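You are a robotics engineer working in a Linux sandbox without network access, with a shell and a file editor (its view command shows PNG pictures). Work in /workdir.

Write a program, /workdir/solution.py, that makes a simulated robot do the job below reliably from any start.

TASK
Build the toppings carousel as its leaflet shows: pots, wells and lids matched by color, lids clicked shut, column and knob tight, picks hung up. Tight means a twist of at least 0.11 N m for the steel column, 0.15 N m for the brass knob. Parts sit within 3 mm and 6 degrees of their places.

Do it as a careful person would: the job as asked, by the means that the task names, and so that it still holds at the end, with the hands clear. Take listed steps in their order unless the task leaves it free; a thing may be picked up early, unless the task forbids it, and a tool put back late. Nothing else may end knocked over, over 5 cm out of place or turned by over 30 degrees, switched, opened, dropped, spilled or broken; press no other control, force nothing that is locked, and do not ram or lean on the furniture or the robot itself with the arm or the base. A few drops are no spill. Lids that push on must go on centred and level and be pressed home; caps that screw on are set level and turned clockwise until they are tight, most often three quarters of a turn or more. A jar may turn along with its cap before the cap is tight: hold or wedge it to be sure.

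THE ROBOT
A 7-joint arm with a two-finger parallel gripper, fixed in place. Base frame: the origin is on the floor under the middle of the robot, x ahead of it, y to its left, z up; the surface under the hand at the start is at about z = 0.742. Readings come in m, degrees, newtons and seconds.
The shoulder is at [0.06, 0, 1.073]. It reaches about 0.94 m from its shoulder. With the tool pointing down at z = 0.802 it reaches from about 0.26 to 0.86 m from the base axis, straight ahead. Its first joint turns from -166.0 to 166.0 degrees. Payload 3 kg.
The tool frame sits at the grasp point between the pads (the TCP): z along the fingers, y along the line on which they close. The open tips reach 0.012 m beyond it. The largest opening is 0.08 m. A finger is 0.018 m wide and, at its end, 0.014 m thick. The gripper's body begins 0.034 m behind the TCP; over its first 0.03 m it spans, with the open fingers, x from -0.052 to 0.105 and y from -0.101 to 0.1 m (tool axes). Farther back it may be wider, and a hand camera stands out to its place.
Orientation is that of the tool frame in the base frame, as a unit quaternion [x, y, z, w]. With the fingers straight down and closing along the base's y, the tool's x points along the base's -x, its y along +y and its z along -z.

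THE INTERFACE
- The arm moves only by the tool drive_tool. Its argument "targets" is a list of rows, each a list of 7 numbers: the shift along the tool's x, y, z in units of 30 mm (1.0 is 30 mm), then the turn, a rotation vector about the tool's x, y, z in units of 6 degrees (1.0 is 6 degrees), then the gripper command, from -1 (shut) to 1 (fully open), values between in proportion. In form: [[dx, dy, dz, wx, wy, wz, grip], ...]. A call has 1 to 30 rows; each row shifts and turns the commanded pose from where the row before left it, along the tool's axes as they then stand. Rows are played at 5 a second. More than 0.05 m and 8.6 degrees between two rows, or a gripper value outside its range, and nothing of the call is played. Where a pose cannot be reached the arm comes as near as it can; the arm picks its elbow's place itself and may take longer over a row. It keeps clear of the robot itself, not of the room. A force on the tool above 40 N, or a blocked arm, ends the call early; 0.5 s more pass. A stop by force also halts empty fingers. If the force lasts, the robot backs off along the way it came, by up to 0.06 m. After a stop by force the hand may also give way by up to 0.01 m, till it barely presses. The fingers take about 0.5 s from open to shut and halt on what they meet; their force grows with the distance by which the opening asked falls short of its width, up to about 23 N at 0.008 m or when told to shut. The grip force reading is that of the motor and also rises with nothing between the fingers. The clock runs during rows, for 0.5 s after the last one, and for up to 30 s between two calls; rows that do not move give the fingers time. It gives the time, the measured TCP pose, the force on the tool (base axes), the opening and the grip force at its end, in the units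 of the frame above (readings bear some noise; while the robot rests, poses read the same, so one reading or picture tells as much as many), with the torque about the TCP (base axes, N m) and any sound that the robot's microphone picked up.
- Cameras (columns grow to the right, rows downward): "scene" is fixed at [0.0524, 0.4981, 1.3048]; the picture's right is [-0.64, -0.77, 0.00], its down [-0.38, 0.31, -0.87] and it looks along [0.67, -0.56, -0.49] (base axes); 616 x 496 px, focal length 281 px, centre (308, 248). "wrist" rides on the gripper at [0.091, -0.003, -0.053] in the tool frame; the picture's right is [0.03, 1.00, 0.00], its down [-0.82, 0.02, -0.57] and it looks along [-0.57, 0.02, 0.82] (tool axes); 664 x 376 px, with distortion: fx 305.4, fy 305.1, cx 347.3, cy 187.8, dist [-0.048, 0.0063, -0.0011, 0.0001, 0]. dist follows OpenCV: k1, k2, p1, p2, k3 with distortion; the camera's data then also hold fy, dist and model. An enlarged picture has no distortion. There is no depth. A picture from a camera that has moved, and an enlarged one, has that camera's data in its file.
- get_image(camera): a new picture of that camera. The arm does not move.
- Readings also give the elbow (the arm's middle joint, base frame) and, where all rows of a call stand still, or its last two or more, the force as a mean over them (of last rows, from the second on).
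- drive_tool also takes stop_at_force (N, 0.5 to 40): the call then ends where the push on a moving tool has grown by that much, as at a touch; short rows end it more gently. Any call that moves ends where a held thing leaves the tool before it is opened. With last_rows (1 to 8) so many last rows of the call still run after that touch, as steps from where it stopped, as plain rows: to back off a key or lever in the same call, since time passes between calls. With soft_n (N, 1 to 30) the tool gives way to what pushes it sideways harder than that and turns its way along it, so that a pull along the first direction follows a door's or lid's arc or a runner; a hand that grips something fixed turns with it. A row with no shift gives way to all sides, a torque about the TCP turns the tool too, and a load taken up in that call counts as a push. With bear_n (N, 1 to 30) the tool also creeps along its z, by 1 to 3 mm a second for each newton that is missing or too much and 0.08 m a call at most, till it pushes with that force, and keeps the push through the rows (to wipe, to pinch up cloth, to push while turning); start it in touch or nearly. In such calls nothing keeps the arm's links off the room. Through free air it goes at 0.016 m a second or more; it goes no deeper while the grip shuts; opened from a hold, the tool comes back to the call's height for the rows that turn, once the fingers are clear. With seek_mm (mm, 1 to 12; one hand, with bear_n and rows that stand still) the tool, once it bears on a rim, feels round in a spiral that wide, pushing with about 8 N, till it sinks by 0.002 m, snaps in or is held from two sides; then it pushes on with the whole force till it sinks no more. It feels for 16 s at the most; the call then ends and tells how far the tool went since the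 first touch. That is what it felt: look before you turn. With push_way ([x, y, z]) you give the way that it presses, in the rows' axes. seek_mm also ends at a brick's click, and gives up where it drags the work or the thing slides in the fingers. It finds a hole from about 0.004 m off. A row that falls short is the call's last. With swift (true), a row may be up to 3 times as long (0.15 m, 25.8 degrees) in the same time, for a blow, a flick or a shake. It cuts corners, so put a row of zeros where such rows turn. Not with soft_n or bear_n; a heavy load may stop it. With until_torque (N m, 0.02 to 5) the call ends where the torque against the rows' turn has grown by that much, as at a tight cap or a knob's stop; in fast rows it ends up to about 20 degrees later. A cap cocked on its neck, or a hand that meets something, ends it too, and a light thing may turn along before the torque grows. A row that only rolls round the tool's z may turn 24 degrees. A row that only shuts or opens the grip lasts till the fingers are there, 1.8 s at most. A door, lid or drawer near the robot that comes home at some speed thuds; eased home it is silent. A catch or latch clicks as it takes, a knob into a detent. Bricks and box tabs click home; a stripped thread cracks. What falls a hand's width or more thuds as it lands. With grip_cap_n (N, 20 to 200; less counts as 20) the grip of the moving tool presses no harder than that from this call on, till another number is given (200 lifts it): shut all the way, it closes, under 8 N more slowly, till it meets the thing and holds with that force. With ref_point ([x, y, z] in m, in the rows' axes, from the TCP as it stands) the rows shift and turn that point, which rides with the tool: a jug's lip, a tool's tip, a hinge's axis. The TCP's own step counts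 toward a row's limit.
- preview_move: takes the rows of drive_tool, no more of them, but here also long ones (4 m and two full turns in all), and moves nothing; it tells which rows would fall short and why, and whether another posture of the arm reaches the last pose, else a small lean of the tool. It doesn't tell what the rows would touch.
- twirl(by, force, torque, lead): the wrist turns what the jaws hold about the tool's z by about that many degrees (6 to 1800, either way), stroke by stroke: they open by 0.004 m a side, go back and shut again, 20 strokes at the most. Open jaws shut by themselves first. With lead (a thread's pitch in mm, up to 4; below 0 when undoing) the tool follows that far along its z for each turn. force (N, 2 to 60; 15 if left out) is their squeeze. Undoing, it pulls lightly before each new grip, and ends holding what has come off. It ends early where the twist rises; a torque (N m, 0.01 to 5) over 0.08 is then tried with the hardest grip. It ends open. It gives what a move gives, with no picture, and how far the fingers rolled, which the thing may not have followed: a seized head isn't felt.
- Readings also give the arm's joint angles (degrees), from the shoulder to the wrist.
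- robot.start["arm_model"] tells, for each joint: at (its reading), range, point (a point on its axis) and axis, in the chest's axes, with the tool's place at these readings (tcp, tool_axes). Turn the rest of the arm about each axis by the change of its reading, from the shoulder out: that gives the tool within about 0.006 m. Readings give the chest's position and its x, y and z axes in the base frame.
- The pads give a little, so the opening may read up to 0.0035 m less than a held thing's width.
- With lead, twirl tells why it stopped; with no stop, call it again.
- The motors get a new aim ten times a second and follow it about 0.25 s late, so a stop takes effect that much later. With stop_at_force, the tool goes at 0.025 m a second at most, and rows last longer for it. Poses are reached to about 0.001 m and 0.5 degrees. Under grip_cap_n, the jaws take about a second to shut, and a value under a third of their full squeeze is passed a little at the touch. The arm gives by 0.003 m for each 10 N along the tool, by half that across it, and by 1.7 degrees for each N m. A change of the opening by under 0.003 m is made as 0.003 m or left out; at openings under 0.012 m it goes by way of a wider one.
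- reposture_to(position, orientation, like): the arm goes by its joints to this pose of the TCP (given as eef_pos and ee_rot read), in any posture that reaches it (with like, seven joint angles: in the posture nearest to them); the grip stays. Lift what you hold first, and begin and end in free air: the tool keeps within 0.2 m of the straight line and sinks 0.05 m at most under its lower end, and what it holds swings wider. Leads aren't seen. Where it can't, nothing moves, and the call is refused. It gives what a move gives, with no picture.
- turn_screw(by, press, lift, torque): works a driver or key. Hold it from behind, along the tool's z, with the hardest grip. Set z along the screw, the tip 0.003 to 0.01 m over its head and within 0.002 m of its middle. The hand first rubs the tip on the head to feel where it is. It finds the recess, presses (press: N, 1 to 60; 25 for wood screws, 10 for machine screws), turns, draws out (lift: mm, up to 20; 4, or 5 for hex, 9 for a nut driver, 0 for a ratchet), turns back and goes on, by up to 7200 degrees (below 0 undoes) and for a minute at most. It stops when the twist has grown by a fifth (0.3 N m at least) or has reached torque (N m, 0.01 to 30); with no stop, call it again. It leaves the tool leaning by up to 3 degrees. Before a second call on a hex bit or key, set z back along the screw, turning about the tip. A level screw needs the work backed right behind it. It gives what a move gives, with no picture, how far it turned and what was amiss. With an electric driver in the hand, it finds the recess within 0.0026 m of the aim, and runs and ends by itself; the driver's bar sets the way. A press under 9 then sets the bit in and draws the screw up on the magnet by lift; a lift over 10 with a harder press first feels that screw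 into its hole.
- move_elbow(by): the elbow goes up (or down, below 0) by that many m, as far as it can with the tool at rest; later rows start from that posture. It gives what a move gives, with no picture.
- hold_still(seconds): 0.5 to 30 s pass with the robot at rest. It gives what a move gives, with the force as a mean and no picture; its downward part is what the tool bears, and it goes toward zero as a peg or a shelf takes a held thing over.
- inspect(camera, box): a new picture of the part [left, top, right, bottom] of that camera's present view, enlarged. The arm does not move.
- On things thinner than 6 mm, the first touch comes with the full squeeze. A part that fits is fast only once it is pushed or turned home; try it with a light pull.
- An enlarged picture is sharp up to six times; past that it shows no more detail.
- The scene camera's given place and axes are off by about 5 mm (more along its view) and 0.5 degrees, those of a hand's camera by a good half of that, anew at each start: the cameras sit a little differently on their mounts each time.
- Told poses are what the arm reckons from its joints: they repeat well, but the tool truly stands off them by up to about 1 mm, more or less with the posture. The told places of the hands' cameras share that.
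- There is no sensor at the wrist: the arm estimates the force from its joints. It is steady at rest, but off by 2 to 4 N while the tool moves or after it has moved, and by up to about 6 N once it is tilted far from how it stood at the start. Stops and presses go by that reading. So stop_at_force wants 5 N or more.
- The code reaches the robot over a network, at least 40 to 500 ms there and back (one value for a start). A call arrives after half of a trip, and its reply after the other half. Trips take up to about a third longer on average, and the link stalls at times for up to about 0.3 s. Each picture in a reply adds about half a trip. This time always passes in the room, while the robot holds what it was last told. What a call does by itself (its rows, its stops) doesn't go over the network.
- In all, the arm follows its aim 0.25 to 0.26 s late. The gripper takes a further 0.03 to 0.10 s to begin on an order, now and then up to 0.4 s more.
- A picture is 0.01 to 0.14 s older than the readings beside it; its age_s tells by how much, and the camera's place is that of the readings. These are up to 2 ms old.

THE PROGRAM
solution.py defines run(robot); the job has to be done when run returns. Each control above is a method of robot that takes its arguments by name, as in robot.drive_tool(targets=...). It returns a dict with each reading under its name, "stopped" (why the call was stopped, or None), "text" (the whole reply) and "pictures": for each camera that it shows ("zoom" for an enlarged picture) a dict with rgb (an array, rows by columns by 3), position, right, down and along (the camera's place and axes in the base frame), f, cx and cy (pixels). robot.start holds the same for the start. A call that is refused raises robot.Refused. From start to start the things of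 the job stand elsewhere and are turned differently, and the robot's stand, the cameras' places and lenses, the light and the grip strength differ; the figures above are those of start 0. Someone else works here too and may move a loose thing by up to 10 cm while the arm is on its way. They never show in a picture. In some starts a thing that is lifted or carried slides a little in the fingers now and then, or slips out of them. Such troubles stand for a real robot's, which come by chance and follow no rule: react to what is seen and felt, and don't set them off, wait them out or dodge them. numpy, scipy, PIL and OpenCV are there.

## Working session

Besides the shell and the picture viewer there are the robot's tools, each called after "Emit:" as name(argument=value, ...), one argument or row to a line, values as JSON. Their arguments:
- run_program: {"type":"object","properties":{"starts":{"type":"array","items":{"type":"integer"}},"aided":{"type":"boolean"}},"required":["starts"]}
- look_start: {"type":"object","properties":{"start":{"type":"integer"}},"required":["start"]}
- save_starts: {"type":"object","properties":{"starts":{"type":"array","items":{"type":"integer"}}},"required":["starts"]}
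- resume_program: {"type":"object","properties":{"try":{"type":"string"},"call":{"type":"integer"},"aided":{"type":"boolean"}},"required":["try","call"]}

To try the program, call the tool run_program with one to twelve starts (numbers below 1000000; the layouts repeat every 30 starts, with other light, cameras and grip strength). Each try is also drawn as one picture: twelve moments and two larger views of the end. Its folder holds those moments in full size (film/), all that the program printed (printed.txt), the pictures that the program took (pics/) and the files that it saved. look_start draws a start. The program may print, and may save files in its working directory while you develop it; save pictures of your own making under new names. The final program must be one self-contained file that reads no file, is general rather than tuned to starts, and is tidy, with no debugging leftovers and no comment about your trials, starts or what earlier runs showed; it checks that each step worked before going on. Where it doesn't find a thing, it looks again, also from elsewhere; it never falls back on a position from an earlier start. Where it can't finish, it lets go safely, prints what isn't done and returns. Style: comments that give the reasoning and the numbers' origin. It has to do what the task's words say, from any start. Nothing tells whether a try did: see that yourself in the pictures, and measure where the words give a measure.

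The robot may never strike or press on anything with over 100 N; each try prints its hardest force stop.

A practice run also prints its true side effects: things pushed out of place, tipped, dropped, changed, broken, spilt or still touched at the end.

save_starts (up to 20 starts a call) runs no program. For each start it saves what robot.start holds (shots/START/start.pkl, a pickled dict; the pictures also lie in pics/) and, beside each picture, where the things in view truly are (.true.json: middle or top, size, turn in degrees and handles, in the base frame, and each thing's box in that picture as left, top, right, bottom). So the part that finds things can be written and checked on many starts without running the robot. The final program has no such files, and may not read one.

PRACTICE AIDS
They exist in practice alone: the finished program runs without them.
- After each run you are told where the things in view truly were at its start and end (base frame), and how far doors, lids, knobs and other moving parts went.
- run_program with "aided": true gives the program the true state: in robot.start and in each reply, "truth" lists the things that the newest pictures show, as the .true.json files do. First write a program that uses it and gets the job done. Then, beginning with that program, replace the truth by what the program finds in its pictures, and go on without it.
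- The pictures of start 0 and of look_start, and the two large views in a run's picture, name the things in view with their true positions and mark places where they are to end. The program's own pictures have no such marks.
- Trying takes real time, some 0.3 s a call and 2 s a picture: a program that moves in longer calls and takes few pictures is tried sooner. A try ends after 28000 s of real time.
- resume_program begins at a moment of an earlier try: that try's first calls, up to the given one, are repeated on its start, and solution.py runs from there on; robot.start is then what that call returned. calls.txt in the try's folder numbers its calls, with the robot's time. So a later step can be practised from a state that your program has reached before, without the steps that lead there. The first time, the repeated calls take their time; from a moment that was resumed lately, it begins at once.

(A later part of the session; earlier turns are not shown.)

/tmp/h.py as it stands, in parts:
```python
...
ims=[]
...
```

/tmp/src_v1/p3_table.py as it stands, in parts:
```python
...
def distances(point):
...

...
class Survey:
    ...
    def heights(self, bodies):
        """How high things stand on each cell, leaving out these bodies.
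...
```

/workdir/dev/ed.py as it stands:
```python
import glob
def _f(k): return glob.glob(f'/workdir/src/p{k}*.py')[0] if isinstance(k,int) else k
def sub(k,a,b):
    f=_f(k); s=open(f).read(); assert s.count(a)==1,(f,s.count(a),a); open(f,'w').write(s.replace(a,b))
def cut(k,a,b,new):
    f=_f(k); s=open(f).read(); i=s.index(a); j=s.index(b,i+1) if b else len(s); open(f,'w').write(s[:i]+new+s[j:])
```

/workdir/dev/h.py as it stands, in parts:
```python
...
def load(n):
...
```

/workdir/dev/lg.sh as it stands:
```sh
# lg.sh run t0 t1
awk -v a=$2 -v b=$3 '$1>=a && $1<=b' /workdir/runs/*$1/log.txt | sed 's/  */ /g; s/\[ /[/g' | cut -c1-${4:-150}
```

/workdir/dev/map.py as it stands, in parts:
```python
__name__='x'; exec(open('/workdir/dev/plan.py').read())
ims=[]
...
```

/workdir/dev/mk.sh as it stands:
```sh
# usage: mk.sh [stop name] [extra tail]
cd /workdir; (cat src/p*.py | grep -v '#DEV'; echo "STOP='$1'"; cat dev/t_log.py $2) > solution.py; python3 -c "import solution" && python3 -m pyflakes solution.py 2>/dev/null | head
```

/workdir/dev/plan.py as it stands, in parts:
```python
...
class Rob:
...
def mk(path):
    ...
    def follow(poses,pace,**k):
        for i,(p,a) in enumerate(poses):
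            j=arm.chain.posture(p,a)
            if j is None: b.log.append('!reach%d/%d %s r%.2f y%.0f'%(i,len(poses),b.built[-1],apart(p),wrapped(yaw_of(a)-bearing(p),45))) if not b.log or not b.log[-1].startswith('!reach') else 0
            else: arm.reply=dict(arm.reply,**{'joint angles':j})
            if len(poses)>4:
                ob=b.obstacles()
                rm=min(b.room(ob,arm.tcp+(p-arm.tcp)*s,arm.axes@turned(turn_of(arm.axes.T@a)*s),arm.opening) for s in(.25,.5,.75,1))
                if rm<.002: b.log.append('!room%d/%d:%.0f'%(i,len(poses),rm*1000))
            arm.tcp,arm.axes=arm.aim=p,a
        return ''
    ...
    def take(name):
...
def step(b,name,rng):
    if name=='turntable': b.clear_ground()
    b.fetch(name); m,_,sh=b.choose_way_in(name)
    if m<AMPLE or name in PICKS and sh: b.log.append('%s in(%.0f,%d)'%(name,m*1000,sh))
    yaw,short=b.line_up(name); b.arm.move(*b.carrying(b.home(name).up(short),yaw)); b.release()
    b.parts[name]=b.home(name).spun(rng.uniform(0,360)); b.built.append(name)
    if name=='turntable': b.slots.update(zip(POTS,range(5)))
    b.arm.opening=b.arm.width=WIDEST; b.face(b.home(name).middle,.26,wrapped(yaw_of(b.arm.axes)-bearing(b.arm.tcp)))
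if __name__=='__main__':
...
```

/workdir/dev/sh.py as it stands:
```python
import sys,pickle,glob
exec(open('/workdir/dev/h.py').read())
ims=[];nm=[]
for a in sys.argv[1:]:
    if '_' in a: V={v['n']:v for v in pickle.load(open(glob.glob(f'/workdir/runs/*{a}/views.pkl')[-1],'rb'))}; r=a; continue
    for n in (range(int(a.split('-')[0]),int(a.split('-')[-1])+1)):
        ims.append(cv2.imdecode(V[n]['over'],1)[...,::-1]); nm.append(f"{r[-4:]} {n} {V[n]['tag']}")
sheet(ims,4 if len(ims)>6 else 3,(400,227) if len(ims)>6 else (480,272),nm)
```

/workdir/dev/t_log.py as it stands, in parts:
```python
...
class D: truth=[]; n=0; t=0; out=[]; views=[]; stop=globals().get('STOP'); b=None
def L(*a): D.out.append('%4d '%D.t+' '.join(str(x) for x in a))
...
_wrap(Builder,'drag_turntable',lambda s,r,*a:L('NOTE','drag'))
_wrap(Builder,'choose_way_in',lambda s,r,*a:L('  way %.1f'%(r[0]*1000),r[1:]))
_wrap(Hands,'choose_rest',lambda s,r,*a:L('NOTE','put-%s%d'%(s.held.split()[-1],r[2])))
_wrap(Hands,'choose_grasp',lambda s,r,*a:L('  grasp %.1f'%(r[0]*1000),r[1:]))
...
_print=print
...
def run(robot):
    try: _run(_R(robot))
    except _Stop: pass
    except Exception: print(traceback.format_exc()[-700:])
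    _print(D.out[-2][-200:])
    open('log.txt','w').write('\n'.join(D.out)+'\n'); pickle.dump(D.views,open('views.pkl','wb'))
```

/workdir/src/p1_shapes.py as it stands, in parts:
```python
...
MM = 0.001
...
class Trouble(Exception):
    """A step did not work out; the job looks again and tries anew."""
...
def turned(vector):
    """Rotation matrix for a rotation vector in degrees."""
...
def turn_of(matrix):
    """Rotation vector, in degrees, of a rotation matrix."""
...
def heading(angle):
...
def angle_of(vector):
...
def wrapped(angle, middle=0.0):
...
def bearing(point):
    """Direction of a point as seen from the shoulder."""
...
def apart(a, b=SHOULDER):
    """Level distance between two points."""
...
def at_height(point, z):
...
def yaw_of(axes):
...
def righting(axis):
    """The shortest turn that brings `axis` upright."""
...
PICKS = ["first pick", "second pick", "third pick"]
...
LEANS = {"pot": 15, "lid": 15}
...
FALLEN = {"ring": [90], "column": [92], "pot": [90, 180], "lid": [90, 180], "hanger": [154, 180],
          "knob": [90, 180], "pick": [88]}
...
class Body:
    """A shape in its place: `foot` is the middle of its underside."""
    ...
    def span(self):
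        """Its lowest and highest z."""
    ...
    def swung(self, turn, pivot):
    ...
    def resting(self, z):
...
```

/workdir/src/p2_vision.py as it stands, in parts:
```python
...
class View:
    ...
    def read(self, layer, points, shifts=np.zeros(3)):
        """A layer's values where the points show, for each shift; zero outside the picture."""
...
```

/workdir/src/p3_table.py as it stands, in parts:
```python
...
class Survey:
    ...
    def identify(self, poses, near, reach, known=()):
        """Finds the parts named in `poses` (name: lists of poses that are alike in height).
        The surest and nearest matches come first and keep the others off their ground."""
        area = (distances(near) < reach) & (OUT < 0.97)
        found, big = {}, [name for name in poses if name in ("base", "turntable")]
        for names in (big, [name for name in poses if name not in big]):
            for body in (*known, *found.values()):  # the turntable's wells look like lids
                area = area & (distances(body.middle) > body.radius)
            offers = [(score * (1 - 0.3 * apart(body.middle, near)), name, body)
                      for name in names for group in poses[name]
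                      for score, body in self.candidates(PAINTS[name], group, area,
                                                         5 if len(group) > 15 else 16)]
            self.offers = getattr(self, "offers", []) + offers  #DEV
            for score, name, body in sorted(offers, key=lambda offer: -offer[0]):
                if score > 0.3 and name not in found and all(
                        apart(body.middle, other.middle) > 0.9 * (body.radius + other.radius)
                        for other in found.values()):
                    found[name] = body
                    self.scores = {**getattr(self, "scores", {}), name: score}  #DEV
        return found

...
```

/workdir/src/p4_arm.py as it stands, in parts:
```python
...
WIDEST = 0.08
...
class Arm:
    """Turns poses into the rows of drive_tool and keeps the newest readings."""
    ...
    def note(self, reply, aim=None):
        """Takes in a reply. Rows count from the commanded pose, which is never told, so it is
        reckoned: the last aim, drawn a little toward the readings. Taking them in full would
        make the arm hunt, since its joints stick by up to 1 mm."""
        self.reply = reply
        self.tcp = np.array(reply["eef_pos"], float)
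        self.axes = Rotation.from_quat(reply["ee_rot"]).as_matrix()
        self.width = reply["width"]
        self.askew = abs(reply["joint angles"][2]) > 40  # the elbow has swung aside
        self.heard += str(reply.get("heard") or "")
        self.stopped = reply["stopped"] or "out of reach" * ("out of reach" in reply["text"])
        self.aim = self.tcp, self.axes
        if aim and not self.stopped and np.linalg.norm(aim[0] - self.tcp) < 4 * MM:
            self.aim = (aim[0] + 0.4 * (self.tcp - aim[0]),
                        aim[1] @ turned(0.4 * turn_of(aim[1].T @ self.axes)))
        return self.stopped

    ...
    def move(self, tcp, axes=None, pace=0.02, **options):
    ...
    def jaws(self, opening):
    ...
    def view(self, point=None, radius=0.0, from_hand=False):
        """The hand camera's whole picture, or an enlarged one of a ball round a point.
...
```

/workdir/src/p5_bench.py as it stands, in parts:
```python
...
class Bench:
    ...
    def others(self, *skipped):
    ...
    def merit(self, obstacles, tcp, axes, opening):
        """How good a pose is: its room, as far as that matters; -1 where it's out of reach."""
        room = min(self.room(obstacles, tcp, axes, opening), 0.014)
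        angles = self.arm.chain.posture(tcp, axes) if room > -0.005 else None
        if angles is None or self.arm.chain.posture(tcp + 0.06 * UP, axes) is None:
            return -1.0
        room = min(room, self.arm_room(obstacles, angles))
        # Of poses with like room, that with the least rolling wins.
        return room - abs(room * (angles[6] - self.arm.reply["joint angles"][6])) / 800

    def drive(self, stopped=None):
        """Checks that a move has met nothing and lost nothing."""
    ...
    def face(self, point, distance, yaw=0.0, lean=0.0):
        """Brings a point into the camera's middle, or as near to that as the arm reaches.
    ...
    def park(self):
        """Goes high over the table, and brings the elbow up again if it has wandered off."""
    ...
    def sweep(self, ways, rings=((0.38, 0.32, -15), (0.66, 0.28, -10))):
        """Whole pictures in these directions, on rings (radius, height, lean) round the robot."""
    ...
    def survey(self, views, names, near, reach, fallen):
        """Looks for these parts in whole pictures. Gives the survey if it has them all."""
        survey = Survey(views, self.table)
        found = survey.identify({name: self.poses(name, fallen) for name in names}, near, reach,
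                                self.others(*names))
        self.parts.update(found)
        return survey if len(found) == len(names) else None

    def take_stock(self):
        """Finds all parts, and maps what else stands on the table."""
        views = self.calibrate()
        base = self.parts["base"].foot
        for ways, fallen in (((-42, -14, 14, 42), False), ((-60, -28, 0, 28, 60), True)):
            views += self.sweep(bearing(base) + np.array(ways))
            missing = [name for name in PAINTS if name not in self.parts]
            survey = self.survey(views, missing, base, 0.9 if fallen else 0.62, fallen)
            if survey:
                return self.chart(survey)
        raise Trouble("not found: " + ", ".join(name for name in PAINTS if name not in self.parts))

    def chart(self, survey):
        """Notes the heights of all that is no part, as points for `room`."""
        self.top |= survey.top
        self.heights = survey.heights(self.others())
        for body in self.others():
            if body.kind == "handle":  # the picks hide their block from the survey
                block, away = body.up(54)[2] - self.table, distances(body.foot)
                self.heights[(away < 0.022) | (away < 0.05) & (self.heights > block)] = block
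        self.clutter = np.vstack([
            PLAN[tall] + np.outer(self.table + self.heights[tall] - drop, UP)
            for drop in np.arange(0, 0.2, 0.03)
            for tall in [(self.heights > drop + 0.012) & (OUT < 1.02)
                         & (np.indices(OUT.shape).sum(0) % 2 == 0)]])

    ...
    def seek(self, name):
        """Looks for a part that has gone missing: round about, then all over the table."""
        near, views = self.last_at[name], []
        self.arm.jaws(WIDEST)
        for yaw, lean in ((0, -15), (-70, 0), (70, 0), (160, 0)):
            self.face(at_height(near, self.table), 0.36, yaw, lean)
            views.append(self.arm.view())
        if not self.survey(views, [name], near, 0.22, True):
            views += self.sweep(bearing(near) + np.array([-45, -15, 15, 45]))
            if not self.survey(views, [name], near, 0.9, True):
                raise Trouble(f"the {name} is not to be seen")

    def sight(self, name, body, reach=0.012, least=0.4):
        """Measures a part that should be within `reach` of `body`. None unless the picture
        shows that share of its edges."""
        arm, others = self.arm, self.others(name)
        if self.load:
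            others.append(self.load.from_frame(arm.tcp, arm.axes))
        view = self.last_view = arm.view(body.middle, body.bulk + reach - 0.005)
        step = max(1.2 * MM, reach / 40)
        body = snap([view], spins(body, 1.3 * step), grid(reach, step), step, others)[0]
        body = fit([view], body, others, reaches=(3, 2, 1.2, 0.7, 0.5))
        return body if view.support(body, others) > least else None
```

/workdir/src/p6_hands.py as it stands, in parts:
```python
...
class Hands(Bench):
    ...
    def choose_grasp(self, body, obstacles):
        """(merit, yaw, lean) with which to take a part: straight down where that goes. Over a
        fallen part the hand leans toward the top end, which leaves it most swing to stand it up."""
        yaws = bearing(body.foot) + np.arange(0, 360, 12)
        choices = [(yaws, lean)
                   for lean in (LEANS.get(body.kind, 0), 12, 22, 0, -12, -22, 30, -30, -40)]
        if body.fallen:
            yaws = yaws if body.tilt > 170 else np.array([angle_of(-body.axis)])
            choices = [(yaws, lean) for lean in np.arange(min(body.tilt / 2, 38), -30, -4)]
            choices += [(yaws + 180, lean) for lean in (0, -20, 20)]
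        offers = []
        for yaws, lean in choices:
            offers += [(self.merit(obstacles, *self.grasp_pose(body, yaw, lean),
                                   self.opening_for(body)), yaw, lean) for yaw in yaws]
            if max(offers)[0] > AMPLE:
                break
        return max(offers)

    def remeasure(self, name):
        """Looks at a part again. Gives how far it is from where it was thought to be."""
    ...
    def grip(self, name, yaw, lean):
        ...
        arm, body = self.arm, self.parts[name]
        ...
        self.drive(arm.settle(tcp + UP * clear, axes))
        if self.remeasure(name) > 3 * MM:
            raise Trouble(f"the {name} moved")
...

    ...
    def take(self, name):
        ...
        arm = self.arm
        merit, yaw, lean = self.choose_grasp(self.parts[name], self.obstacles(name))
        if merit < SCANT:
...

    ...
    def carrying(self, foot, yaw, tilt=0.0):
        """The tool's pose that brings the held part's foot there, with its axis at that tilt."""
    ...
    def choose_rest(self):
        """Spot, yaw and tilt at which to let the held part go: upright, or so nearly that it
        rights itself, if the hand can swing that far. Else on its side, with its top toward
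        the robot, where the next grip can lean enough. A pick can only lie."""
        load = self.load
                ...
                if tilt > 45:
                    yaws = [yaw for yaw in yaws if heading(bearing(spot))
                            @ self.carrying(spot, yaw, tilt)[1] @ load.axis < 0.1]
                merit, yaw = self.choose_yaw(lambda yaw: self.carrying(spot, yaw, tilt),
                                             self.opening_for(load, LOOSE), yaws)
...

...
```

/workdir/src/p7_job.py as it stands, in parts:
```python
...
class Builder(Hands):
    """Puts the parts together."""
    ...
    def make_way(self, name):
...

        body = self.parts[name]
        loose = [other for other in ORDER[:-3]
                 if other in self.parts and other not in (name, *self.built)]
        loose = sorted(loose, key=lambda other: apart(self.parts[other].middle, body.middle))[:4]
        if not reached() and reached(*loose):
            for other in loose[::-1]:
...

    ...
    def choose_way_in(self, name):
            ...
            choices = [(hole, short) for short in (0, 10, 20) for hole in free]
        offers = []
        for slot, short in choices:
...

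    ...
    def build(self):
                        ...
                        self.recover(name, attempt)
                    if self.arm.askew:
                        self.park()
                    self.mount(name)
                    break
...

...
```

Emit:
run_program(
  starts=[61,62,65],
  aided=true,
)

```text
start 61: the program ran to its end; ended at 1090 s after 564 calls; force stops 0; side effects: none; picture: runs/020_start61/film.png
truly, at the start (base frame, m): carousel base middle [0.679, 0.043, 0.783], turned -6.0 degrees; brass ring middle [0.47, 0.061, 0.754], turned 126.0 degrees; bamboo turntable middle [0.828, 0.214, 0.764], turned -165.0 degrees; pick hanger middle [0.398, -0.06, 0.756], turned 163.0 degrees; red topping pot middle [0.672, 0.331, 0.773], turned -19.0 degrees; blue topping pot middle [0.659, 0.183, 0.773], turned 103.0 degrees; green topping pot middle [0.441, 0.113, 0.773], turned -19.0 degrees; yellow topping pot middle [0.618, 0.275, 0.773], turned 102.0 degrees; purple topping pot middle [0.512, 0.215, 0.773], turned 57.0 degrees; fruit pick middle [0.774, -0.116, 0.796], turned 171.0 degrees; fruit pick middle [0.773, -0.16, 0.796], turned 14.0 degrees; fruit pick middle [0.772, -0.204, 0.796], turned -49.0 degrees; steel column middle [0.764, -0.037, 0.802], turned 84.0 degrees; brass knob middle [0.812, -0.056, 0.76], turned 57.0 degrees; red pot lid middle [0.568, -0.223, 0.755], turned -127.0 degrees; blue pot lid middle [0.71, -0.113, 0.755], turned -29.0 degrees
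truly, at the end (base frame, m): carousel base middle [0.679, 0.043, 0.783], turned -6.0 degrees; brass ring middle [0.39, 0.249, 0.754], turned -37.0 degrees; bamboo turntable middle [0.828, 0.214, 0.764], turned -165.0 degrees; pick hanger middle [0.435, -0.17, 0.756], turned -30.0 degrees; blue topping pot middle [0.659, 0.183, 0.773], turned 103.0 degrees; green topping pot middle [0.441, 0.113, 0.773], turned -19.0 degrees; yellow topping pot middle [0.618, 0.275, 0.773], turned 102.0 degrees; fruit pick middle [0.774, -0.116, 0.796], turned 171.0 degrees; fruit pick middle [0.773, -0.16, 0.796], turned 14.0 degrees; fruit pick middle [0.772, -0.204, 0.796], turned -49.0 degrees; steel column middle [0.691, -0.34, 0.802], turned 26.0 degrees; brass knob middle [0.457, -0.441, 0.759], turned 135.0 degrees; red pot lid middle [0.568, -0.223, 0.755], turned -127.0 degrees; blue pot lid middle [0.654, -0.146, 0.755], turned -45.0 degrees; green pot lid middle [0.37, -0.34, 0.755], turned 179.0 degrees; yellow pot lid middle [0.53, -0.321, 0.755], turned 67.0 degrees
89 >>> Not done: ring, turntable, column, red pot, blue pot, green pot, yellow pot, purple pot, red lid, blue lid, green lid, yellow lid, purple lid, hanger, knob, first pick, second pick, third pick.

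start 62: the program ran to its end; ended at 1324 s after 661 calls; force stops 0; side effects: none; picture: runs/020_start62/film.png
truly, at the start (base frame, m): carousel base middle [0.597, 0.055, 0.772], turned 77.0 degrees; brass ring middle [0.648, -0.099, 0.741], turned 170.0 degrees; bamboo turntable middle [0.78, 0.284, 0.752], turned -82.0 degrees; pick hanger middle [0.405, -0.036, 0.743], turned 2.0 degrees; red topping pot middle [0.477, 0.44, 0.761], turned 75.0 degrees; blue topping pot middle [0.535, 0.326, 0.761], turned 74.0 degrees; green topping pot middle [0.638, 0.256, 0.761], turned -88.0 degrees; yellow topping pot middle [0.629, 0.359, 0.761], turned 90.0 degrees; purple topping pot middle [0.574, 0.206, 0.761], turned 74.0 degrees; fruit pick middle [0.771, -0.127, 0.785], turned 80.0 degrees; fruit pick middle [0.753, -0.171, 0.785], turned -56.0 degrees; fruit pick middle [0.735, -0.214, 0.785], turned 119.0 degrees; steel column middle [0.827, 0.1, 0.793], turned 71.0 degrees; brass knob middle [0.747, 0.119, 0.747], turned -153.0 degrees; red pot lid middle [0.602, -0.155, 0.742], turned 132.0 degrees; blue pot lid middle [0.733, 0.016, 0.742], turned 63.0 degrees
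truly, at the end (base frame, m): carousel base middle [0.597, 0.055, 0.772], turned 77.0 degrees; brass ring middle [0.677, -0.369, 0.756], turned -6.0 degrees; bamboo turntable middle [0.78, 0.284, 0.752], turned -82.0 degrees; pick hanger middle [0.341, -0.383, 0.743], turned -40.0 degrees; red topping pot middle [0.41, 0.421, 0.761], turned 20.0 degrees; blue topping pot middle [0.535, 0.326, 0.761], turned 74.0 degrees; green topping pot middle [0.638, 0.256, 0.761], turned -88.0 degrees; yellow topping pot middle [0.629, 0.359, 0.761], turned 90.0 degrees; purple topping pot middle [0.574, 0.206, 0.761], turned 74.0 degrees; fruit pick middle [0.771, -0.127, 0.785], turned 80.0 degrees; fruit pick middle [0.753, -0.171, 0.785], turned -56.0 degrees; fruit pick middle [0.735, -0.214, 0.785], turned 119.0 degrees; steel column middle [0.595, -0.304, 0.793], turned -113.0 degrees; brass knob middle [0.78, 0.12, 0.747], turned 132.0 degrees; red pot lid middle [0.602, -0.155, 0.742], turned 132.0 degrees; blue pot lid middle [0.467, -0.216, 0.742], turned -106.0 degrees
23 >>> Not done: ring, turntable, column, red pot, blue pot, green pot, yellow pot, purple pot, red lid, blue lid, green lid, yellow lid, purple lid, hanger, knob, first pick, second pick, third pick.

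start 65: the program ran to its end; ended at 1249 s after 670 calls; force stops 1, the hardest at 40 N; side effects: none; picture: runs/020_start65/film.png
truly, at the start (base frame, m): carousel base middle [0.718, 0.123, 0.768], turned -75.0 degrees; brass ring middle [0.499, 0.155, 0.738], turned -106.0 degrees; bamboo turntable middle [0.831, 0.318, 0.749], turned -69.0 degrees; pick hanger middle [0.833, -0.255, 0.74], turned -74.0 degrees; red topping pot middle [0.593, 0.4, 0.758], turned -121.0 degrees; blue topping pot middle [0.504, 0.434, 0.758], turned 53.0 degrees; green topping pot middle [0.702, 0.521, 0.758], turned -147.0 degrees; yellow topping pot middle [0.589, 0.202, 0.758], turned 103.0 degrees; purple topping pot middle [0.601, 0.315, 0.758], turned -82.0 degrees; fruit pick middle [0.865, -0.006, 0.782], turned -30.0 degrees; fruit pick middle [0.844, -0.048, 0.782], turned -134.0 degrees; fruit pick middle [0.823, -0.089, 0.782], turned -4.0 degrees; steel column middle [0.771, -0.025, 0.789], turned 90.0 degrees; brass knob middle [0.825, 0.132, 0.744], turned 121.0 degrees; red pot lid middle [0.44, -0.022, 0.739], turned -90.0 degrees; blue pot lid middle [0.522, 0.066, 0.739], turned -10.0 degrees
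truly, at the end (base frame, m): carousel base middle [0.718, 0.123, 0.768], turned -75.0 degrees; brass ring middle [0.525, 0.14, 0.738], turned -103.0 degrees; bamboo turntable middle [0.831, 0.318, 0.749], turned -69.0 degrees; pick hanger middle [0.682, -0.384, 0.74], turned 156.0 degrees; green topping pot middle [0.702, 0.521, 0.758], turned -147.0 degrees; yellow topping pot middle [0.589, 0.202, 0.758], turned 103.0 degrees; fruit pick middle [0.865, -0.006, 0.782], turned -30.0 degrees; fruit pick middle [0.844, -0.048, 0.782], turned -134.0 degrees; fruit pick middle [0.823, -0.089, 0.782], turned -4.0 degrees; steel column middle [0.676, -0.251, 0.789], turned 147.0 degrees; brass knob middle [0.716, -0.149, 0.744], turned -56.0 degrees; red pot lid middle [0.44, -0.022, 0.739], turned -90.0 degrees; blue pot lid middle [0.47, -0.156, 0.739], turned -22.0 degrees; green pot lid middle [0.447, -0.31, 0.739], turned 92.0 degrees; yellow pot lid middle [0.702, -0.025, 0.739], turned -97.0 degrees; purple pot lid middle [0.601, -0.095, 0.739], turned 103.0 degrees
48 >>> Not done: ring, turntable, column, red pot, blue pot, green pot, yellow pot, purple pot, red lid, blue lid, green lid, yellow lid, purple lid, hanger, knob, first pick, second pick, third pick.
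```

```bash
cd /workdir && python3 dev/sum.py 020_ | cut -c1-2200
```

```text
020_start61 col:L30,TOPPLE column,L30,put-column0,S1.7,slant0,put-column0 | redpot:L30,TOPPLE red pot,L14,put-pot6,slant15,put-pot0 | blulid:L30,TOPPLE blue lid,slant15,put-lid0 | grelid:L30,TOPPLE green lid,slant14,put-lid0 | kno:L30,TOPPLE knob,L18,put-knob90,L30,put-knob6,slant0,put-knob0 | FAIkno:L30,TOPPLE knob,L28,TOPPLE knob,L30,put-knob98,<785 knob moved.>,<805 knob moved.>,<825 knob moved.>,<845 knob moved.> | han:L30,TOPPLE hanger,slant0,put-hanger0 | rin:L30,TOPPLE ring,7,slant0,put-ring0 | han:<1015 topple failed fingers missed hanger>,none#125,<1022 hanger gone>,slant0,put-hanger0 | <1089 Not done: ring, turntable, column, red pot, >
020_start62 col:L30,TOPPLE column,L30,put-column0,slant0,put-column0 | redpot:L30,TOPPLE red pot,L10,put-pot6,slant15,put-pot0 | blulid:L30,TOPPLE blue lid,slant15,put-lid0 | FAIgrelid:L30,TOPPLE green lid,L30,put-lid90,none#53,<490 green lid gone>,none#59,<532 green lid gone>,<576 green lid moved.>,L30,put-lid90,none#72,<635 green lid gone> | kno:L30,TOPPLE knob,L30,put-knob6,slant0,put-knob0 | kno:L30,TOPPLE knob,L28,TOPPLE knob,slant0,put-knob0 | FAIhan:L30,TOPPLE hanger,none#114,<955 hanger gone>,none#120,<993 hanger gone>,none#126,<1031 hanger gone>,none#132,<1074 hanger gone> | L30,TOPPLE ring,8,L-2,put-ring90,L6,put-ring90,L14,put-ring90,<1227 ring moved.>,L26,put-ring90,L26,put-ring90,S2.2,L30,put-ring12,<1302 out of reach.>,put-ring12,<1307 out of reach.>,put-ring12,<1312 out of reach.>,put-ring12,<1313 Stopped: out of reach.>,put-ring12,put-ring12,put-ring12,<1323 Stopped: out of reach.>,<1323 Not done: ring, turntable, column, red pot, >
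020_start65 col:L30,TOPPLE column,L30,put-column0,slant0,put-column0 | redpot:L30,TOPPLE red pot,L-10,put-pot90,L2,put-pot90,L6,put-pot12,slant14,put-pot0 | blulid:L30,TOPPLE blue lid,slant14,put-lid0,S1.6 | grelid:L30,TOPPLE green lid,L30,put-lid90,none#61,<542 green lid gone>,L30,put-lid90,none#71,<608 green lid gone>,L30,put-lid90,L34,put-lid12,slant14,put-lid0 | kno:L30,TOPPLE knob,L10,put-knob90,L22,put-knob90,L26,put-knob12,S2.1,slant0,put-knob0 | kno:L12,TOPPLE knob,L28,TOPPLE knob,slant0,put-knob0 | han:L30,TOPPLE hanger,slant0,put-hanger0 | rin:L30,TOPPLE ring,<1110 topple failed it slipped out of fingers>,slant0,put-ring0 | han:L30,TOPPLE hanger,slant0,put-hanger0 | <1248 Not done: ring, turntable, column, red pot, >
```

```bash
cd /workdir; bash dev/lg.sh 020_start61 725 806 150 | grep -v ' j \['; echo; bash dev/lg.sh 020_start62 425 580 150 | grep -v -E ' j \[|base'; echo; bash dev/lg.sh 020_start62 925 995 150 | grep -v -E ' j \[|base'; echo;  bash dev/lg.sh 020_start62 1280 1308 170
```

```text
 740 SURVEY knob [607.1 -439.7 760.5] tilt 180 true ([0.606, -0.44, 0.76], 180) #82 #83 #84 #85
 740 grasp 4.7 (np.float64(-2.7887161641926497), np.int64(30))
 740 grasp 4.7 (np.float64(-2.7887161641926497), np.int64(30))
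 748 sight knob #86 sup 0.74 moved [-2. 0.6] d119 err[-1. 0.8 0.5] tilt 180/180.0 yaw 23.0
 753 sight knob #87 sup 0.80 moved [-0.4 -0. ] d104 err[-1.4 0.8 0.5] tilt 180/180.0 yaw 23.0
 757 NOTE L30
 758 take knob #88 sup 0.86 [-6.1 0.2 -4.1] ax 150.3 sc 0.999
 758 NOTE put-knob98
 767 load knob #89 sup 0.73 [-6.1 0.2 -4.1] ax 150.3 err[0.8 -0. 1.4] tilt 98/98.1 yaw 111.0
 770 c396 6 [459.8 -439.6 766. ] w21.1 F [0.9 2. 0.6] touch 
 772 c397 6 [459.4 -439.5 765.9] w21.1 F [1.6 1.6 0.9] touch 
 775 grasp 3.5 (np.float64(36.855368844430316), np.int64(30))
 775 grasp 3.5 (np.float64(36.855368844430316), np.int64(30))
 780 sight knob #90 sup 0.64 moved [-3.9 -1.8] d119 err[-5.8 0.2 2.1] tilt 86/97.8 yaw 135.0
 785 sight knob #91 sup 0.56 moved [6.1 4.6] d112 err[1.8 0.3 2.1] tilt 86/97.8 yaw 135.0
 785 >>> Mishap: the knob moved.
 796 sight base #92 sup 0.86 moved [-0.1 0.1] d255 err[0.3 1.2 -0.1] tilt 0/0.0 yaw -6.0
 796 grasp 2.6 (np.float64(38.82567440826357), np.int64(30))
 796 grasp 2.6 (np.float64(38.82567440826357), np.int64(30))
 802 sight knob #93 sup 0.60 moved [-6.3 -4.8] d115 err[-6.1 -0.2 2.1] tilt 86/97.8 yaw 135.0
 805 sight knob #94 sup 0.57 moved [5.4 3.7] d111 err[0.4 0.3 2.1] tilt 86/97.8 yaw 135.0
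 805 >>> Mishap: the knob moved.

 443 SURVEY green lid [396.2 -355.5 742.2] tilt 180 true None #45 #46 #47 #48
 453 c227 reposture_to [354. -340.4 1085.4] w80.0 F [-1.2 -0.3 1.7] 
 453 grasp 4.2 (np.float64(13.401398548601087), np.int64(30))
 453 grasp 4.2 (np.float64(13.401398548601087), np.int64(30))
 459 sight green lid #49 sup 0.85 moved [-0.1 -0.6] d127 
 464 sight green lid #50 sup 0.76 moved [-2.8 -0. ] d109 
 467 NOTE L30
 469 take green lid #51 sup 0.88 [-3.8 0.1 5.2] ax 150.0 sc 0.977
 469 NOTE put-lid90
 480 load green lid #52 sup 0.85 [-3.8 0.1 5.2] ax 150.0 
 483 c243 6 [383.8 -362. 768.7] w45.8 F [-3.4 0.6 2.5] touch 
 484 c244 6 [383.8 -362. 768.7] w45.8 F [-3.7 0.6 2.5] touch 
 487 grasp 12.7 (np.float64(-131.96279214175127), np.int64(2))
 487 grasp 12.7 (np.float64(-131.96279214175127), np.int64(2))
 490 sight green lid #53 NONE sup 0.08 moved [0. 0.] d159 
 490 >>> Mishap: the green lid is not where it was.
 506 c254 reposture_to [506. 55.2 1085.2] w60.8 F [-1.4 0.4 0.7] 
 526 SURVEY green lid [409.9 -333.1 742.2] tilt 180 true None #55 #56 #57 #58
 526 grasp 5.0 (np.float64(148.40543407398374), np.int64(30))
 526 grasp 5.0 (np.float64(148.40543407398374), np.int64(30))
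 532 sight green lid #59 NONE sup 0.02 moved [0. 0.] d127 
 532 >>> Mishap: the green lid is not where it was.
 563 SURVEY green lid [394.5 -421.4 742.2] tilt 180 true None #61 #62 #63 #64
 563 grasp 5.1 (np.float64(-27.561017668726514), np.int64(30))
 563 grasp 5.1 (np.float64(-27.561017668726514), np.int64(30))
 571 sight green lid #65 sup 0.80 moved [-1.3 0.1] d125 
 576 sight green lid #66 sup 0.68 moved [-3.3 1.6] d108 
 576 >>> Mishap: the green lid moved.

 928 c450 reposture_to [362.1 -333.1 1085.2] w29.6 F [-1.1 -0.6 -0.5] 
 946 SURVEY hanger [348.8 -381.6 743.8] tilt 180 true ([0.349, -0.382, 0.75], 13) #109 #110 #111 #112
 946 grasp 5.1 (np.float64(91.11217870244988), np.int64(30))
 946 grasp 5.1 (np.float64(91.11217870244988), np.int64(30))
 952 sight hanger #113 sup 0.41 moved [-0.9 -6.8] d124 err[-6.4 1.3 -6.2] tilt 13/180.0 yaw -40.0
 955 sight hanger #114 NONE sup 0.27 moved [0. 0.] d113 err[-6.4 1.3 -6.2] tilt 13/180.0 yaw -40.0
 955 >>> Mishap: the hanger is not where it was.
 986 SURVEY hanger [348.8 -381.8 743.8] tilt 180 true ([0.349, -0.382, 0.75], 13) #116 #117 #118 #119
 986 grasp 5.1 (np.float64(91.1000267648679), np.int64(30))
 986 grasp 5.1 (np.float64(91.1000267648679), np.int64(30))
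 993 sight hanger #120 NONE sup 0.24 moved [0. 0.] d128 err[0.2 0.2 -6.2] tilt 13/180.0 yaw -40.0
 993 >>> Mishap: the hanger is not where it was.

1280 load ring #162 SLID 2.2 sup 0.92 [-5.6 -0.2 3.6] ax 67.9 err[-3. -0.7 0.6] tilt 90/93.7 yaw 89.0
1283 c632 6 [378.6 -365.2 759.9] w40.2 F [-1.5 -1.2 2.1] touch 
1284 c633 6 [378.1 -365.2 759.6] w40.2 F [-1.8 -0.2 2.4] touch 
1287 grasp 7.2 (np.float64(-1.892988010823166), np.int64(30))
1287 grasp 7.2 (np.float64(-1.892988010823166), np.int64(30))
1289 sight ring #163 sup 0.93 moved [0.9 -0.2] d132 err[-0.7 -0.6 0.2] tilt 90/89.9 yaw 91.0
1292 sight ring #164 sup 0.89 moved [-0.1 -0.4] d111 err[-0.8 -1. 0.2] tilt 90/89.9 yaw 91.0
1295 c640 8 [377.9 -366.5 759.6] w55.2 F [-2.9 0.7 1.9] touch 
1296 c641 8 [378.1 -366.6 758.9] w55.2 F [-3.9 0.1 0.6] touch 
1297 NOTE L30
1299 take ring #165 sup 0.74 [-3.8 -0.3 6. ] ax 59.9 sc 0.989
1299 NOTE put-ring12
1302 >>> Mishap: out of reach.
1302 j [-24.9 43. -36.3 113.9 -125.8 -32.8 118.3] [376.6 -364.9 778.7] 
1305 load ring #166 sup 0.89 [-3.8 -0.3 6. ] ax 59.9 err[-1.5 -0.6 1.2] tilt 111/68.5 yaw -3.0
1305 NOTE put-ring12
1307 >>> Mishap: out of reach.
1307 j [-23.5 41.2 -37.9 115.4 -126.2 -32.8 119.2] [374.6 -363.5 790.5] 
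```

```bash
cd /workdir && python3 - <<'E'
exec(open('/workdir/dev/ed.py').read())
sub(4,'''        self.askew = abs(reply["joint angles"][2]) > 40  # the elbow has swung aside
''','''        self.joints = reply["joint angles"]
        self.askew = abs(self.joints[2]) > 40 or abs(self.joints[4]) > 90  # elbow or wrist
''')
sub(5,'''self.arm.reply["joint angles"][6]''','''self.arm.joints[6]''')
sub(6,'''        merit, yaw, lean = self.choose_grasp(self.parts''','''        if arm.askew:
            self.park()
        merit, yaw, lean = self.choose_grasp(self.parts''')
sub(7,'''                    if self.arm.askew:
                        self.park()
''','')
sub(6,'''        rights itself, if the hand can swing that far. Else on its side, with its top toward
        the robot, where the next grip can lean enough. A pick can only lie."""''','''        rights itself, if the hand can swing that far. Else on its side and across the arm,
        so that the next grip can lean enough. A pick can only lie."""''')
sub(6,'''                    yaws = [yaw for yaw in yaws if heading(bearing(spot))
                            @ self.carrying(spot, yaw, tilt)[1] @ load.axis < 0.1]
''','''                    yaws = [yaw for yaw in yaws if abs(heading(yaw - bearing(spot))[0]) < 0.55]
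''')
cut(6,'''        body = self.parts[name]
        if not body.fallen:''','','''        body = self.parts[name]
        rest = min([0, *FALLEN.get(body.kind, ())], key=lambda rest: abs(rest - tilt))
        settling = turned(turn_of(righting(body.axis)) * (1 - rest / max(body.tilt, 1)))
        self.parts[name] = body.swung(settling, body.middle).resting(self.table)
''')
sub(6,'''        if self.remeasure(name) > 3 * MM:''','''        if self.remeasure(name) > (8 if body.fallen else 3) * MM:''')
sub('dev/plan.py',"else: arm.reply=dict(arm.reply,**{'joint angles':j})","else: arm.joints=j")
sub('dev/plan.py',"wrapped(yaw_of(b.arm.axes)-bearing(b.arm.tcp)))","np.clip(wrapped(yaw_of(b.arm.axes)-bearing(b.arm.tcp),45),-80,170))")
sub('dev/t_log.py',"(r[0]*1000),r[1:]))\n_wrap(Hands,'grip'","(r[0]*1000),np.array(r[1:])))\n_wrap(Hands,'grip'")
sub('dev/t_log.py',"_print(D.out[-2][-200:])","_print(D.out[-2][:90])")
E
cat > dev/t_res.py <<'E'

def _resume(b,run,k):
    S=pickle.load(open(f'/workdir/runs/{run}/state{k}.pkl','rb'))
    for q in('table','scale','heights','top','clutter','built','slots','last_at'): setattr(b,q,S[q])
    b.parts={n:Body(*v) for n,v in S['parts'].items()}; b.arm.camera.mount=S['mount']; b.arm.camera.white=S['white']
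    class Sv: top=b.top; heights=lambda s,_:b.heights
    b.chart(Sv())
_ai=Arm.__init__
def _arm_init(s,robot):
    now=robot.start; robot.start=pickle.load(open(f'/workdir/runs/{RUN}/state1.pkl','rb'))['start']; _ai(s,robot); s.note(now)
Arm.__init__=_arm_init
_mount=Builder.mount
def _skip(s,name):
    if name in s.built: return
    if name in SABOTAGE: SABOTAGE.pop(name)(s,name)
    _mount(s,name)
Builder.mount=_skip
Builder.take_stock=lambda s:_resume(s,RUN,STATE)
def _drop(dx,dy,dz=0):
    def f(b,name):
        b.take(name); b.arm.move(b.arm.tcp+[0,0,dz]); b.arm.move(b.arm.tcp+[dx,dy,0]); b.arm.jaws(.04); b.arm.jaws(0); L('NOTE','DROP'); b.drive()
    return f
E
cat > /tmp/tail.py <<'E'
RUN,STATE='018_start87',16
SABOTAGE={'first pick':_drop(-.09,-.05),'second pick':_drop(.004,.008),'third pick':_drop(-.04,0,.03)}
E
bash dev/mk.sh "" "dev/t_res.py /tmp/tail.py"; grep -h 'DONE knob' runs/018_start*/log.txt runs/016*/log.txt | cut -c1-30;  ls -d runs/018* runs/016*
```

```text
1327 DONE knob call 704 j [  6
1451 DONE knob call 714 j [  5
1260 DONE knob call 751 j [  2
1118 DONE knob call 642 j [ 91
1186 DONE knob call 711 j [  9
1276 DONE knob call 709 j [ 12
1287 DONE knob call 696 j [ -2
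1813 DONE knob call 930 j [ 13
1450 DONE knob call 846 j [  8
runs/016_start63
runs/016_start69
runs/016_start81
runs/018_start64
runs/018_start70
runs/018_start76
runs/018_start80
runs/018_start85
runs/018_start86
runs/018_start87
runs/018_start88
```

Emit:
resume_program(
  try="018_start87",
  call=711,
  aided=true,
)

```text
start 87: the program ran to its end; ended at 1584 s after 225 calls; force stops 0; side effects: none; picture: runs/021_start87/film.png
truly, at the start (base frame, m): carousel base middle [0.662, 0.289, 0.774], turned 5.0 degrees; brass ring middle [0.536, 0.342, 0.746], turned 137.0 degrees; bamboo turntable middle [0.785, 0.474, 0.756], turned -105.0 degrees; pick hanger middle [0.646, 0.163, 0.748], turned 103.0 degrees; red topping pot middle [0.508, 0.526, 0.764], turned 25.0 degrees; blue topping pot middle [0.495, 0.405, 0.764], turned 158.0 degrees; green topping pot middle [0.563, 0.674, 0.764], turned 65.0 degrees; yellow topping pot middle [0.619, 0.564, 0.764], turned 176.0 degrees; purple topping pot middle [0.614, 0.42, 0.764], turned 48.0 degrees; fruit pick middle [0.758, 0.014, 0.786], turned -24.0 degrees; fruit pick middle [0.754, -0.028, 0.786], turned -69.0 degrees; fruit pick middle [0.751, -0.07, 0.786], turned -43.0 degrees; steel column middle [0.869, 0.281, 0.793], turned 54.0 degrees; brass knob middle [0.828, 0.267, 0.752], turned 138.0 degrees; red pot lid middle [0.485, -0.032, 0.747], turned -94.0 degrees; blue pot lid middle [0.619, 0.003, 0.747], turned 33.0 degrees
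truly, at the end (base frame, m): bamboo turntable middle [0.662, 0.288, 0.782], turned -98.0 degrees; pick hanger middle [0.662, 0.29, 0.885], turned 130.0 degrees; red topping pot middle [0.607, 0.297, 0.796], turned -107.0 degrees; blue topping pot middle [0.637, 0.239, 0.796], turned -159.0 degrees; green topping pot middle [0.702, 0.249, 0.796], turned -178.0 degrees; yellow topping pot middle [0.712, 0.315, 0.796], turned -108.0 degrees; purple topping pot middle [0.652, 0.345, 0.796], turned 127.0 degrees; fruit pick middle [0.735, 0.038, 0.746], turned 124.0 degrees; fruit pick middle [0.643, 0.296, 0.876], turned -62.0 degrees; fruit pick middle [0.678, 0.302, 0.876], turned 39.0 degrees; steel column middle [0.663, 0.289, 0.85], turned -82.0 degrees; brass knob middle [0.663, 0.289, 0.904], turned 41.0 degrees; red pot lid middle [0.607, 0.297, 0.818], turned -64.0 degrees; blue pot lid middle [0.637, 0.239, 0.818], turned 94.0 degrees; green pot lid middle [0.702, 0.249, 0.818], turned 11.0 degrees; yellow pot lid middle [0.712, 0.315, 0.818], turned 179.0 degrees
1583 >>> Not done: third pick.
```

```bash
cd /workdir && python3 dev/sum.py 021_ | cut -c1-1500; grep -h -E 'SURVEY|grasp|way' runs/021*/log.txt | sed 's/  */ /g' | cut -c1-130 | uniq | head -40
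```

```text
021_start87 firpic:DROP,<1218 it slipped out of fingers.>,-0 | secpic:none#18,<1295 second pick gone>,0 | none#33,<1374 third pick gone>,L18,S10.8,6,6,6,S13.8,none#50,none#52,<1473 third pick does not sit right.>,none#55,none#57,<1544 no way to third pick.>,<1553 no way to third pick.>,<1559 no way to third pick.>,<1567 no way to third pick.>,<1574 no way to third pick.>,<1574 Stopped: third pick failed 7 times.>,<1583 Not done: third pick.>
1195 grasp 4.7 [25.1 0. ]
1246 SURVEY first pick [749.7 -70.3 784.8] tilt 0 true ([0.751, -0.07, 0.786], 0) #5 #6 #7 #8
1246 grasp 4.7 [138.2 0. ]
1262 way 4.4 (216, 0)
1289 grasp 4.7 [138.2 0. ]
1325 SURVEY second pick [753.8 -28.2 784.8] tilt 0 true ([0.754, -0.028, 0.786], 0) #20 #21 #22 #23
1325 grasp 4.8 [153.7 0. ]
1341 way 4.0 (156, 0)
1368 grasp 4.8 [129.7 0. ]
1403 SURVEY third pick [640.6 -17.6 745.2] tilt 88 true ([0.641, -0.017, 0.746], 90) #35 #36 #37 #38
1403 grasp 9.6 [-37.3 18. ]
1422 way 7.0 (276, 0)
1506 SURVEY third pick not found true ([0.643, 0.296, 0.876], 0) #58 #59 #60 #61
1544 SURVEY third pick [732.3 39.3 745.2] tilt 88 true ([0.735, 0.038, 0.746], 90) #62 #63 #64 #65
1544 grasp -4.5 [ 32.8 -20. ]
1544 >>> Mishap: no way to the third pick.
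1553 grasp -4.4 [ 32.8 -20. ]
1553 >>> Mishap: no way to the third pick.
1559 grasp -4.4 [ 32.8 -20. ]
1559 >>> Mishap: no way to the third pick.
1567 grasp -4.4 [ 32.8 -20. ]
1567 >>> Mishap: no way to the third pick.
1574 grasp -4.4 [ 32.8 -20. ]
1574 >>> Mishap: no way to the third pick.
```

```bash
cd /workdir && bash dev/lg.sh 021_start87 1404 1470 150; python3 dev/sh.py 021_start87 39-48
```

```text
1413 sight third pick #39 sup 0.88 moved [-2.1 0.9] d143 err[-2.2 -0.6 -0.8] tilt 90/88.0 yaw 52.0
1418 sight third pick #40 sup 0.87 moved [-0.1 0.1] d127 err[-2.3 -0.5 -0.8] tilt 90/88.0 yaw 52.0
1421 NOTE L18
1422 take third pick #41 sup 0.52 [-63.4 -0.2 32.5] ax 70.1 sc 1.001
1422 way 7.0 (276, 0)
1422 way 7.0 (276, 0)
1430 sight hanger #42 sup 0.79 moved [1.1 1.3] d203 err[-0.4 -0.7 -1.5] tilt 0/0.0 yaw 126.0
1430 load third pick #43 SLID 10.8 sup 0.74 [-56.4 -0.2 40.7] ax 61.8 err[-5.5 -1.3 3.7] tilt 2/8.1 yaw -72.0
1434 load third pick #44 sup 0.54 [-56.4 -0.2 40.7] ax 61.8 err[-6.7 -0.8 3.6] tilt 10/0.5 yaw -72.0
1436 load third pick #45 sup 0.63 [-56.4 -0.2 40.7] ax 61.8 err[-6.1 -1.1 3.8] tilt 10/0.4 yaw -72.0
1444 c144 8 [675.2 259.5 909.3] w10.4 F [-4.1 -2.9 3.1] touch 
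1446 c145 8 [675.3 259.5 909.3] w10.4 F [-3.9 -0.5 2.8] touch 
1446 missing 5.9 off [3.3 1.5]
1446 load third pick #46 sup 0.55 [-56.4 -0.2 40.7] ax 61.8 err[-6.7 -0.5 3.2] tilt 11/0.1 yaw -72.0
1451 c152 8 [675.5 261.7 909.2] w10.4 F [-2.1 -0.7 1.5] touch 
1453 c153 8 [675.6 261.5 909.1] w10.4 F [-2.3 -0.7 2.5] touch 
1453 missing 5.7 off [1.4 1.5]
1453 load third pick #47 sup 0.51 [-56.4 -0.2 40.7] ax 61.8 err[-8.8 -1.2 3. ] tilt 15/0.5 yaw -71.0
1459 c160 8 [674.6 261.2 909. ] w10.4 F [-2.4 -0.4 2.3] touch 
1460 c161 8 [674.6 261.4 909. ] w10.4 F [-2.9 -0.5 3. ] touch 
1460 missing 5.6 off [1.2 0.1]
1460 load third pick #48 SLID 13.8 sup 0.66 [-44.8 -0.1 48.1] ax 52.2 err[-14.1 -1.3 9. ] tilt 15/9.7 yaw -71.0
1468 sight turntable #49 sup 0.85 moved [-0.3 -1.4] d326 err[0. -0.1 -1.2] tilt 0/0.0 yaw -98.0
1468 sight third pick #50 NONE sup 0.01 moved [0. 0.] d253 err[23.3 -22.1 -1.4] tilt 0/0.0 yaw 39.0
```

View /tmp/a.png

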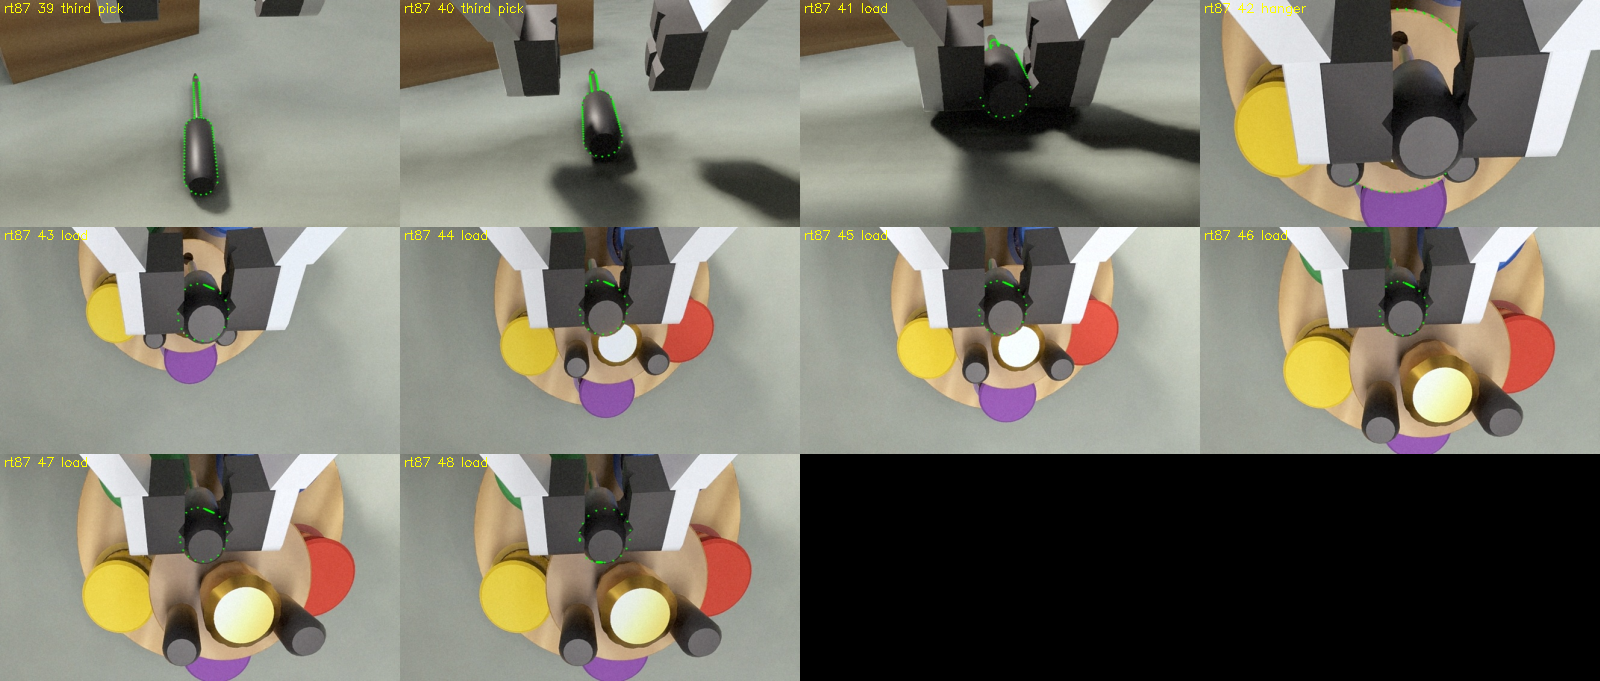

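```bash
cd /workdir && python3 - <<'E'
exec(open('/workdir/dev/ed.py').read())
cut(6,'''        """(merit, yaw, lean) with which to take a part''','''        offers = []''','''        """(merit, yaw, lean) with which to take a part: straight down where that goes.

        Over a fallen part the hand leans toward the top end, which leaves it most swing to
        stand it up, and with the camera uppermost, which then sees the part from the side.
        """
        yaws = bearing(body.foot) + np.arange(0, 360, 12)
        choices = [(yaws, lean)
                   for lean in (LEANS.get(body.kind, 0), 12, 22, 0, -12, -22, 30, -30, -40)]
        if body.fallen:
            yaws = yaws if body.tilt > 170 else np.array([angle_of(body.axis)])
            choices = [(yaws + turn, lean) for less in range(0, 64, 4)
                       for turn, lean in ((0, less - 48), (180, 32 - less))]
        if body.kind == "pick":  # its point has to show
            choices = choices[::2] + choices[1::2]
''')
sub(3,'''                        apart(body.middle, other.middle) > 0.9 * (body.radius + other.radius)
                        for other in found.values()):''','''                        apart(body.middle, other.middle) > 0.9 * (body.radius + other.radius)
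                        for other in (*found.values(), *known)
                        if other.span[0] < body.span[1] or other.kind == body.kind):''')
sub(3,'''            for body in (*known, *found.values()):  # the turntable's wells look like lids
                area = area & (distances(body.middle) > body.radius)
''','''            for body in (*known, *found.values()):  # the turntable's wells look like lids
                area = area & (distances(body.middle) > body.radius)
''')
cut(5,'''        near, views = self.last_at[name], []
''','    def sight(','''        near, views = self.last_at[name], []
        names = [name] + [pick for pick, body in self.parts.items()  # their block may have moved
                          if name in PICKS and body.kind == "handle"]
        self.arm.jaws(WIDEST)
        for yaw, lean in ((0, -15), (-70, 0), (70, 0), (160, 0)):
            self.face(at_height(near, self.table), 0.36, yaw, lean)
            views.append(self.arm.view())
        if not self.survey(views, names, near, 0.22, True):
            views += self.sweep(bearing(near) + np.array([-45, -15, 15, 45]))
            self.survey(views, names, near, 0.9, True)
        self.chart()
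        if name not in self.parts:
            raise Trouble(f"the {name} is not to be seen")

''')
sub(5,'''        self.parts.update(found)
''','''        for name in names:
            self.last_at[name] = self.parts.pop(name).middle if name in self.parts else near
        self.parts.update(found)
''')
sub(5,'''            if survey:
                return self.chart(survey)
''','''            if survey:
                self.top, self.heights = survey.top, survey.heights(self.others())
                return self.chart()
''')
sub(5,'''    def chart(self, survey):
        """Notes the heights of all that is no part, as points for `room`."""
        self.top |= survey.top
        self.heights = survey.heights(self.others())
''','''    def chart(self):
        """Turns the heights of all that is no part into points for `room`."""
''')
sub('dev/plan.py',"""    class Sv: top=b.top; heights=lambda s,_:b.heights
    b.chart(Sv())""","    b.chart()")
sub('dev/t_res.py',"""    class Sv: top=b.top; heights=lambda s,_:b.heights
    b.chart(Sv())""","    b.chart()")
E
cat > /tmp/tail.py <<'E'
RUN,STATE='018_start87',16
SABOTAGE={'first pick':_drop(-.09,-.05),'second pick':_drop(-.12,.03),'third pick':_drop(-.06,0,.03)}
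E
bash dev/mk.sh "" "dev/t_res.py /tmp/tail.py"
```

```text
(no output)
```

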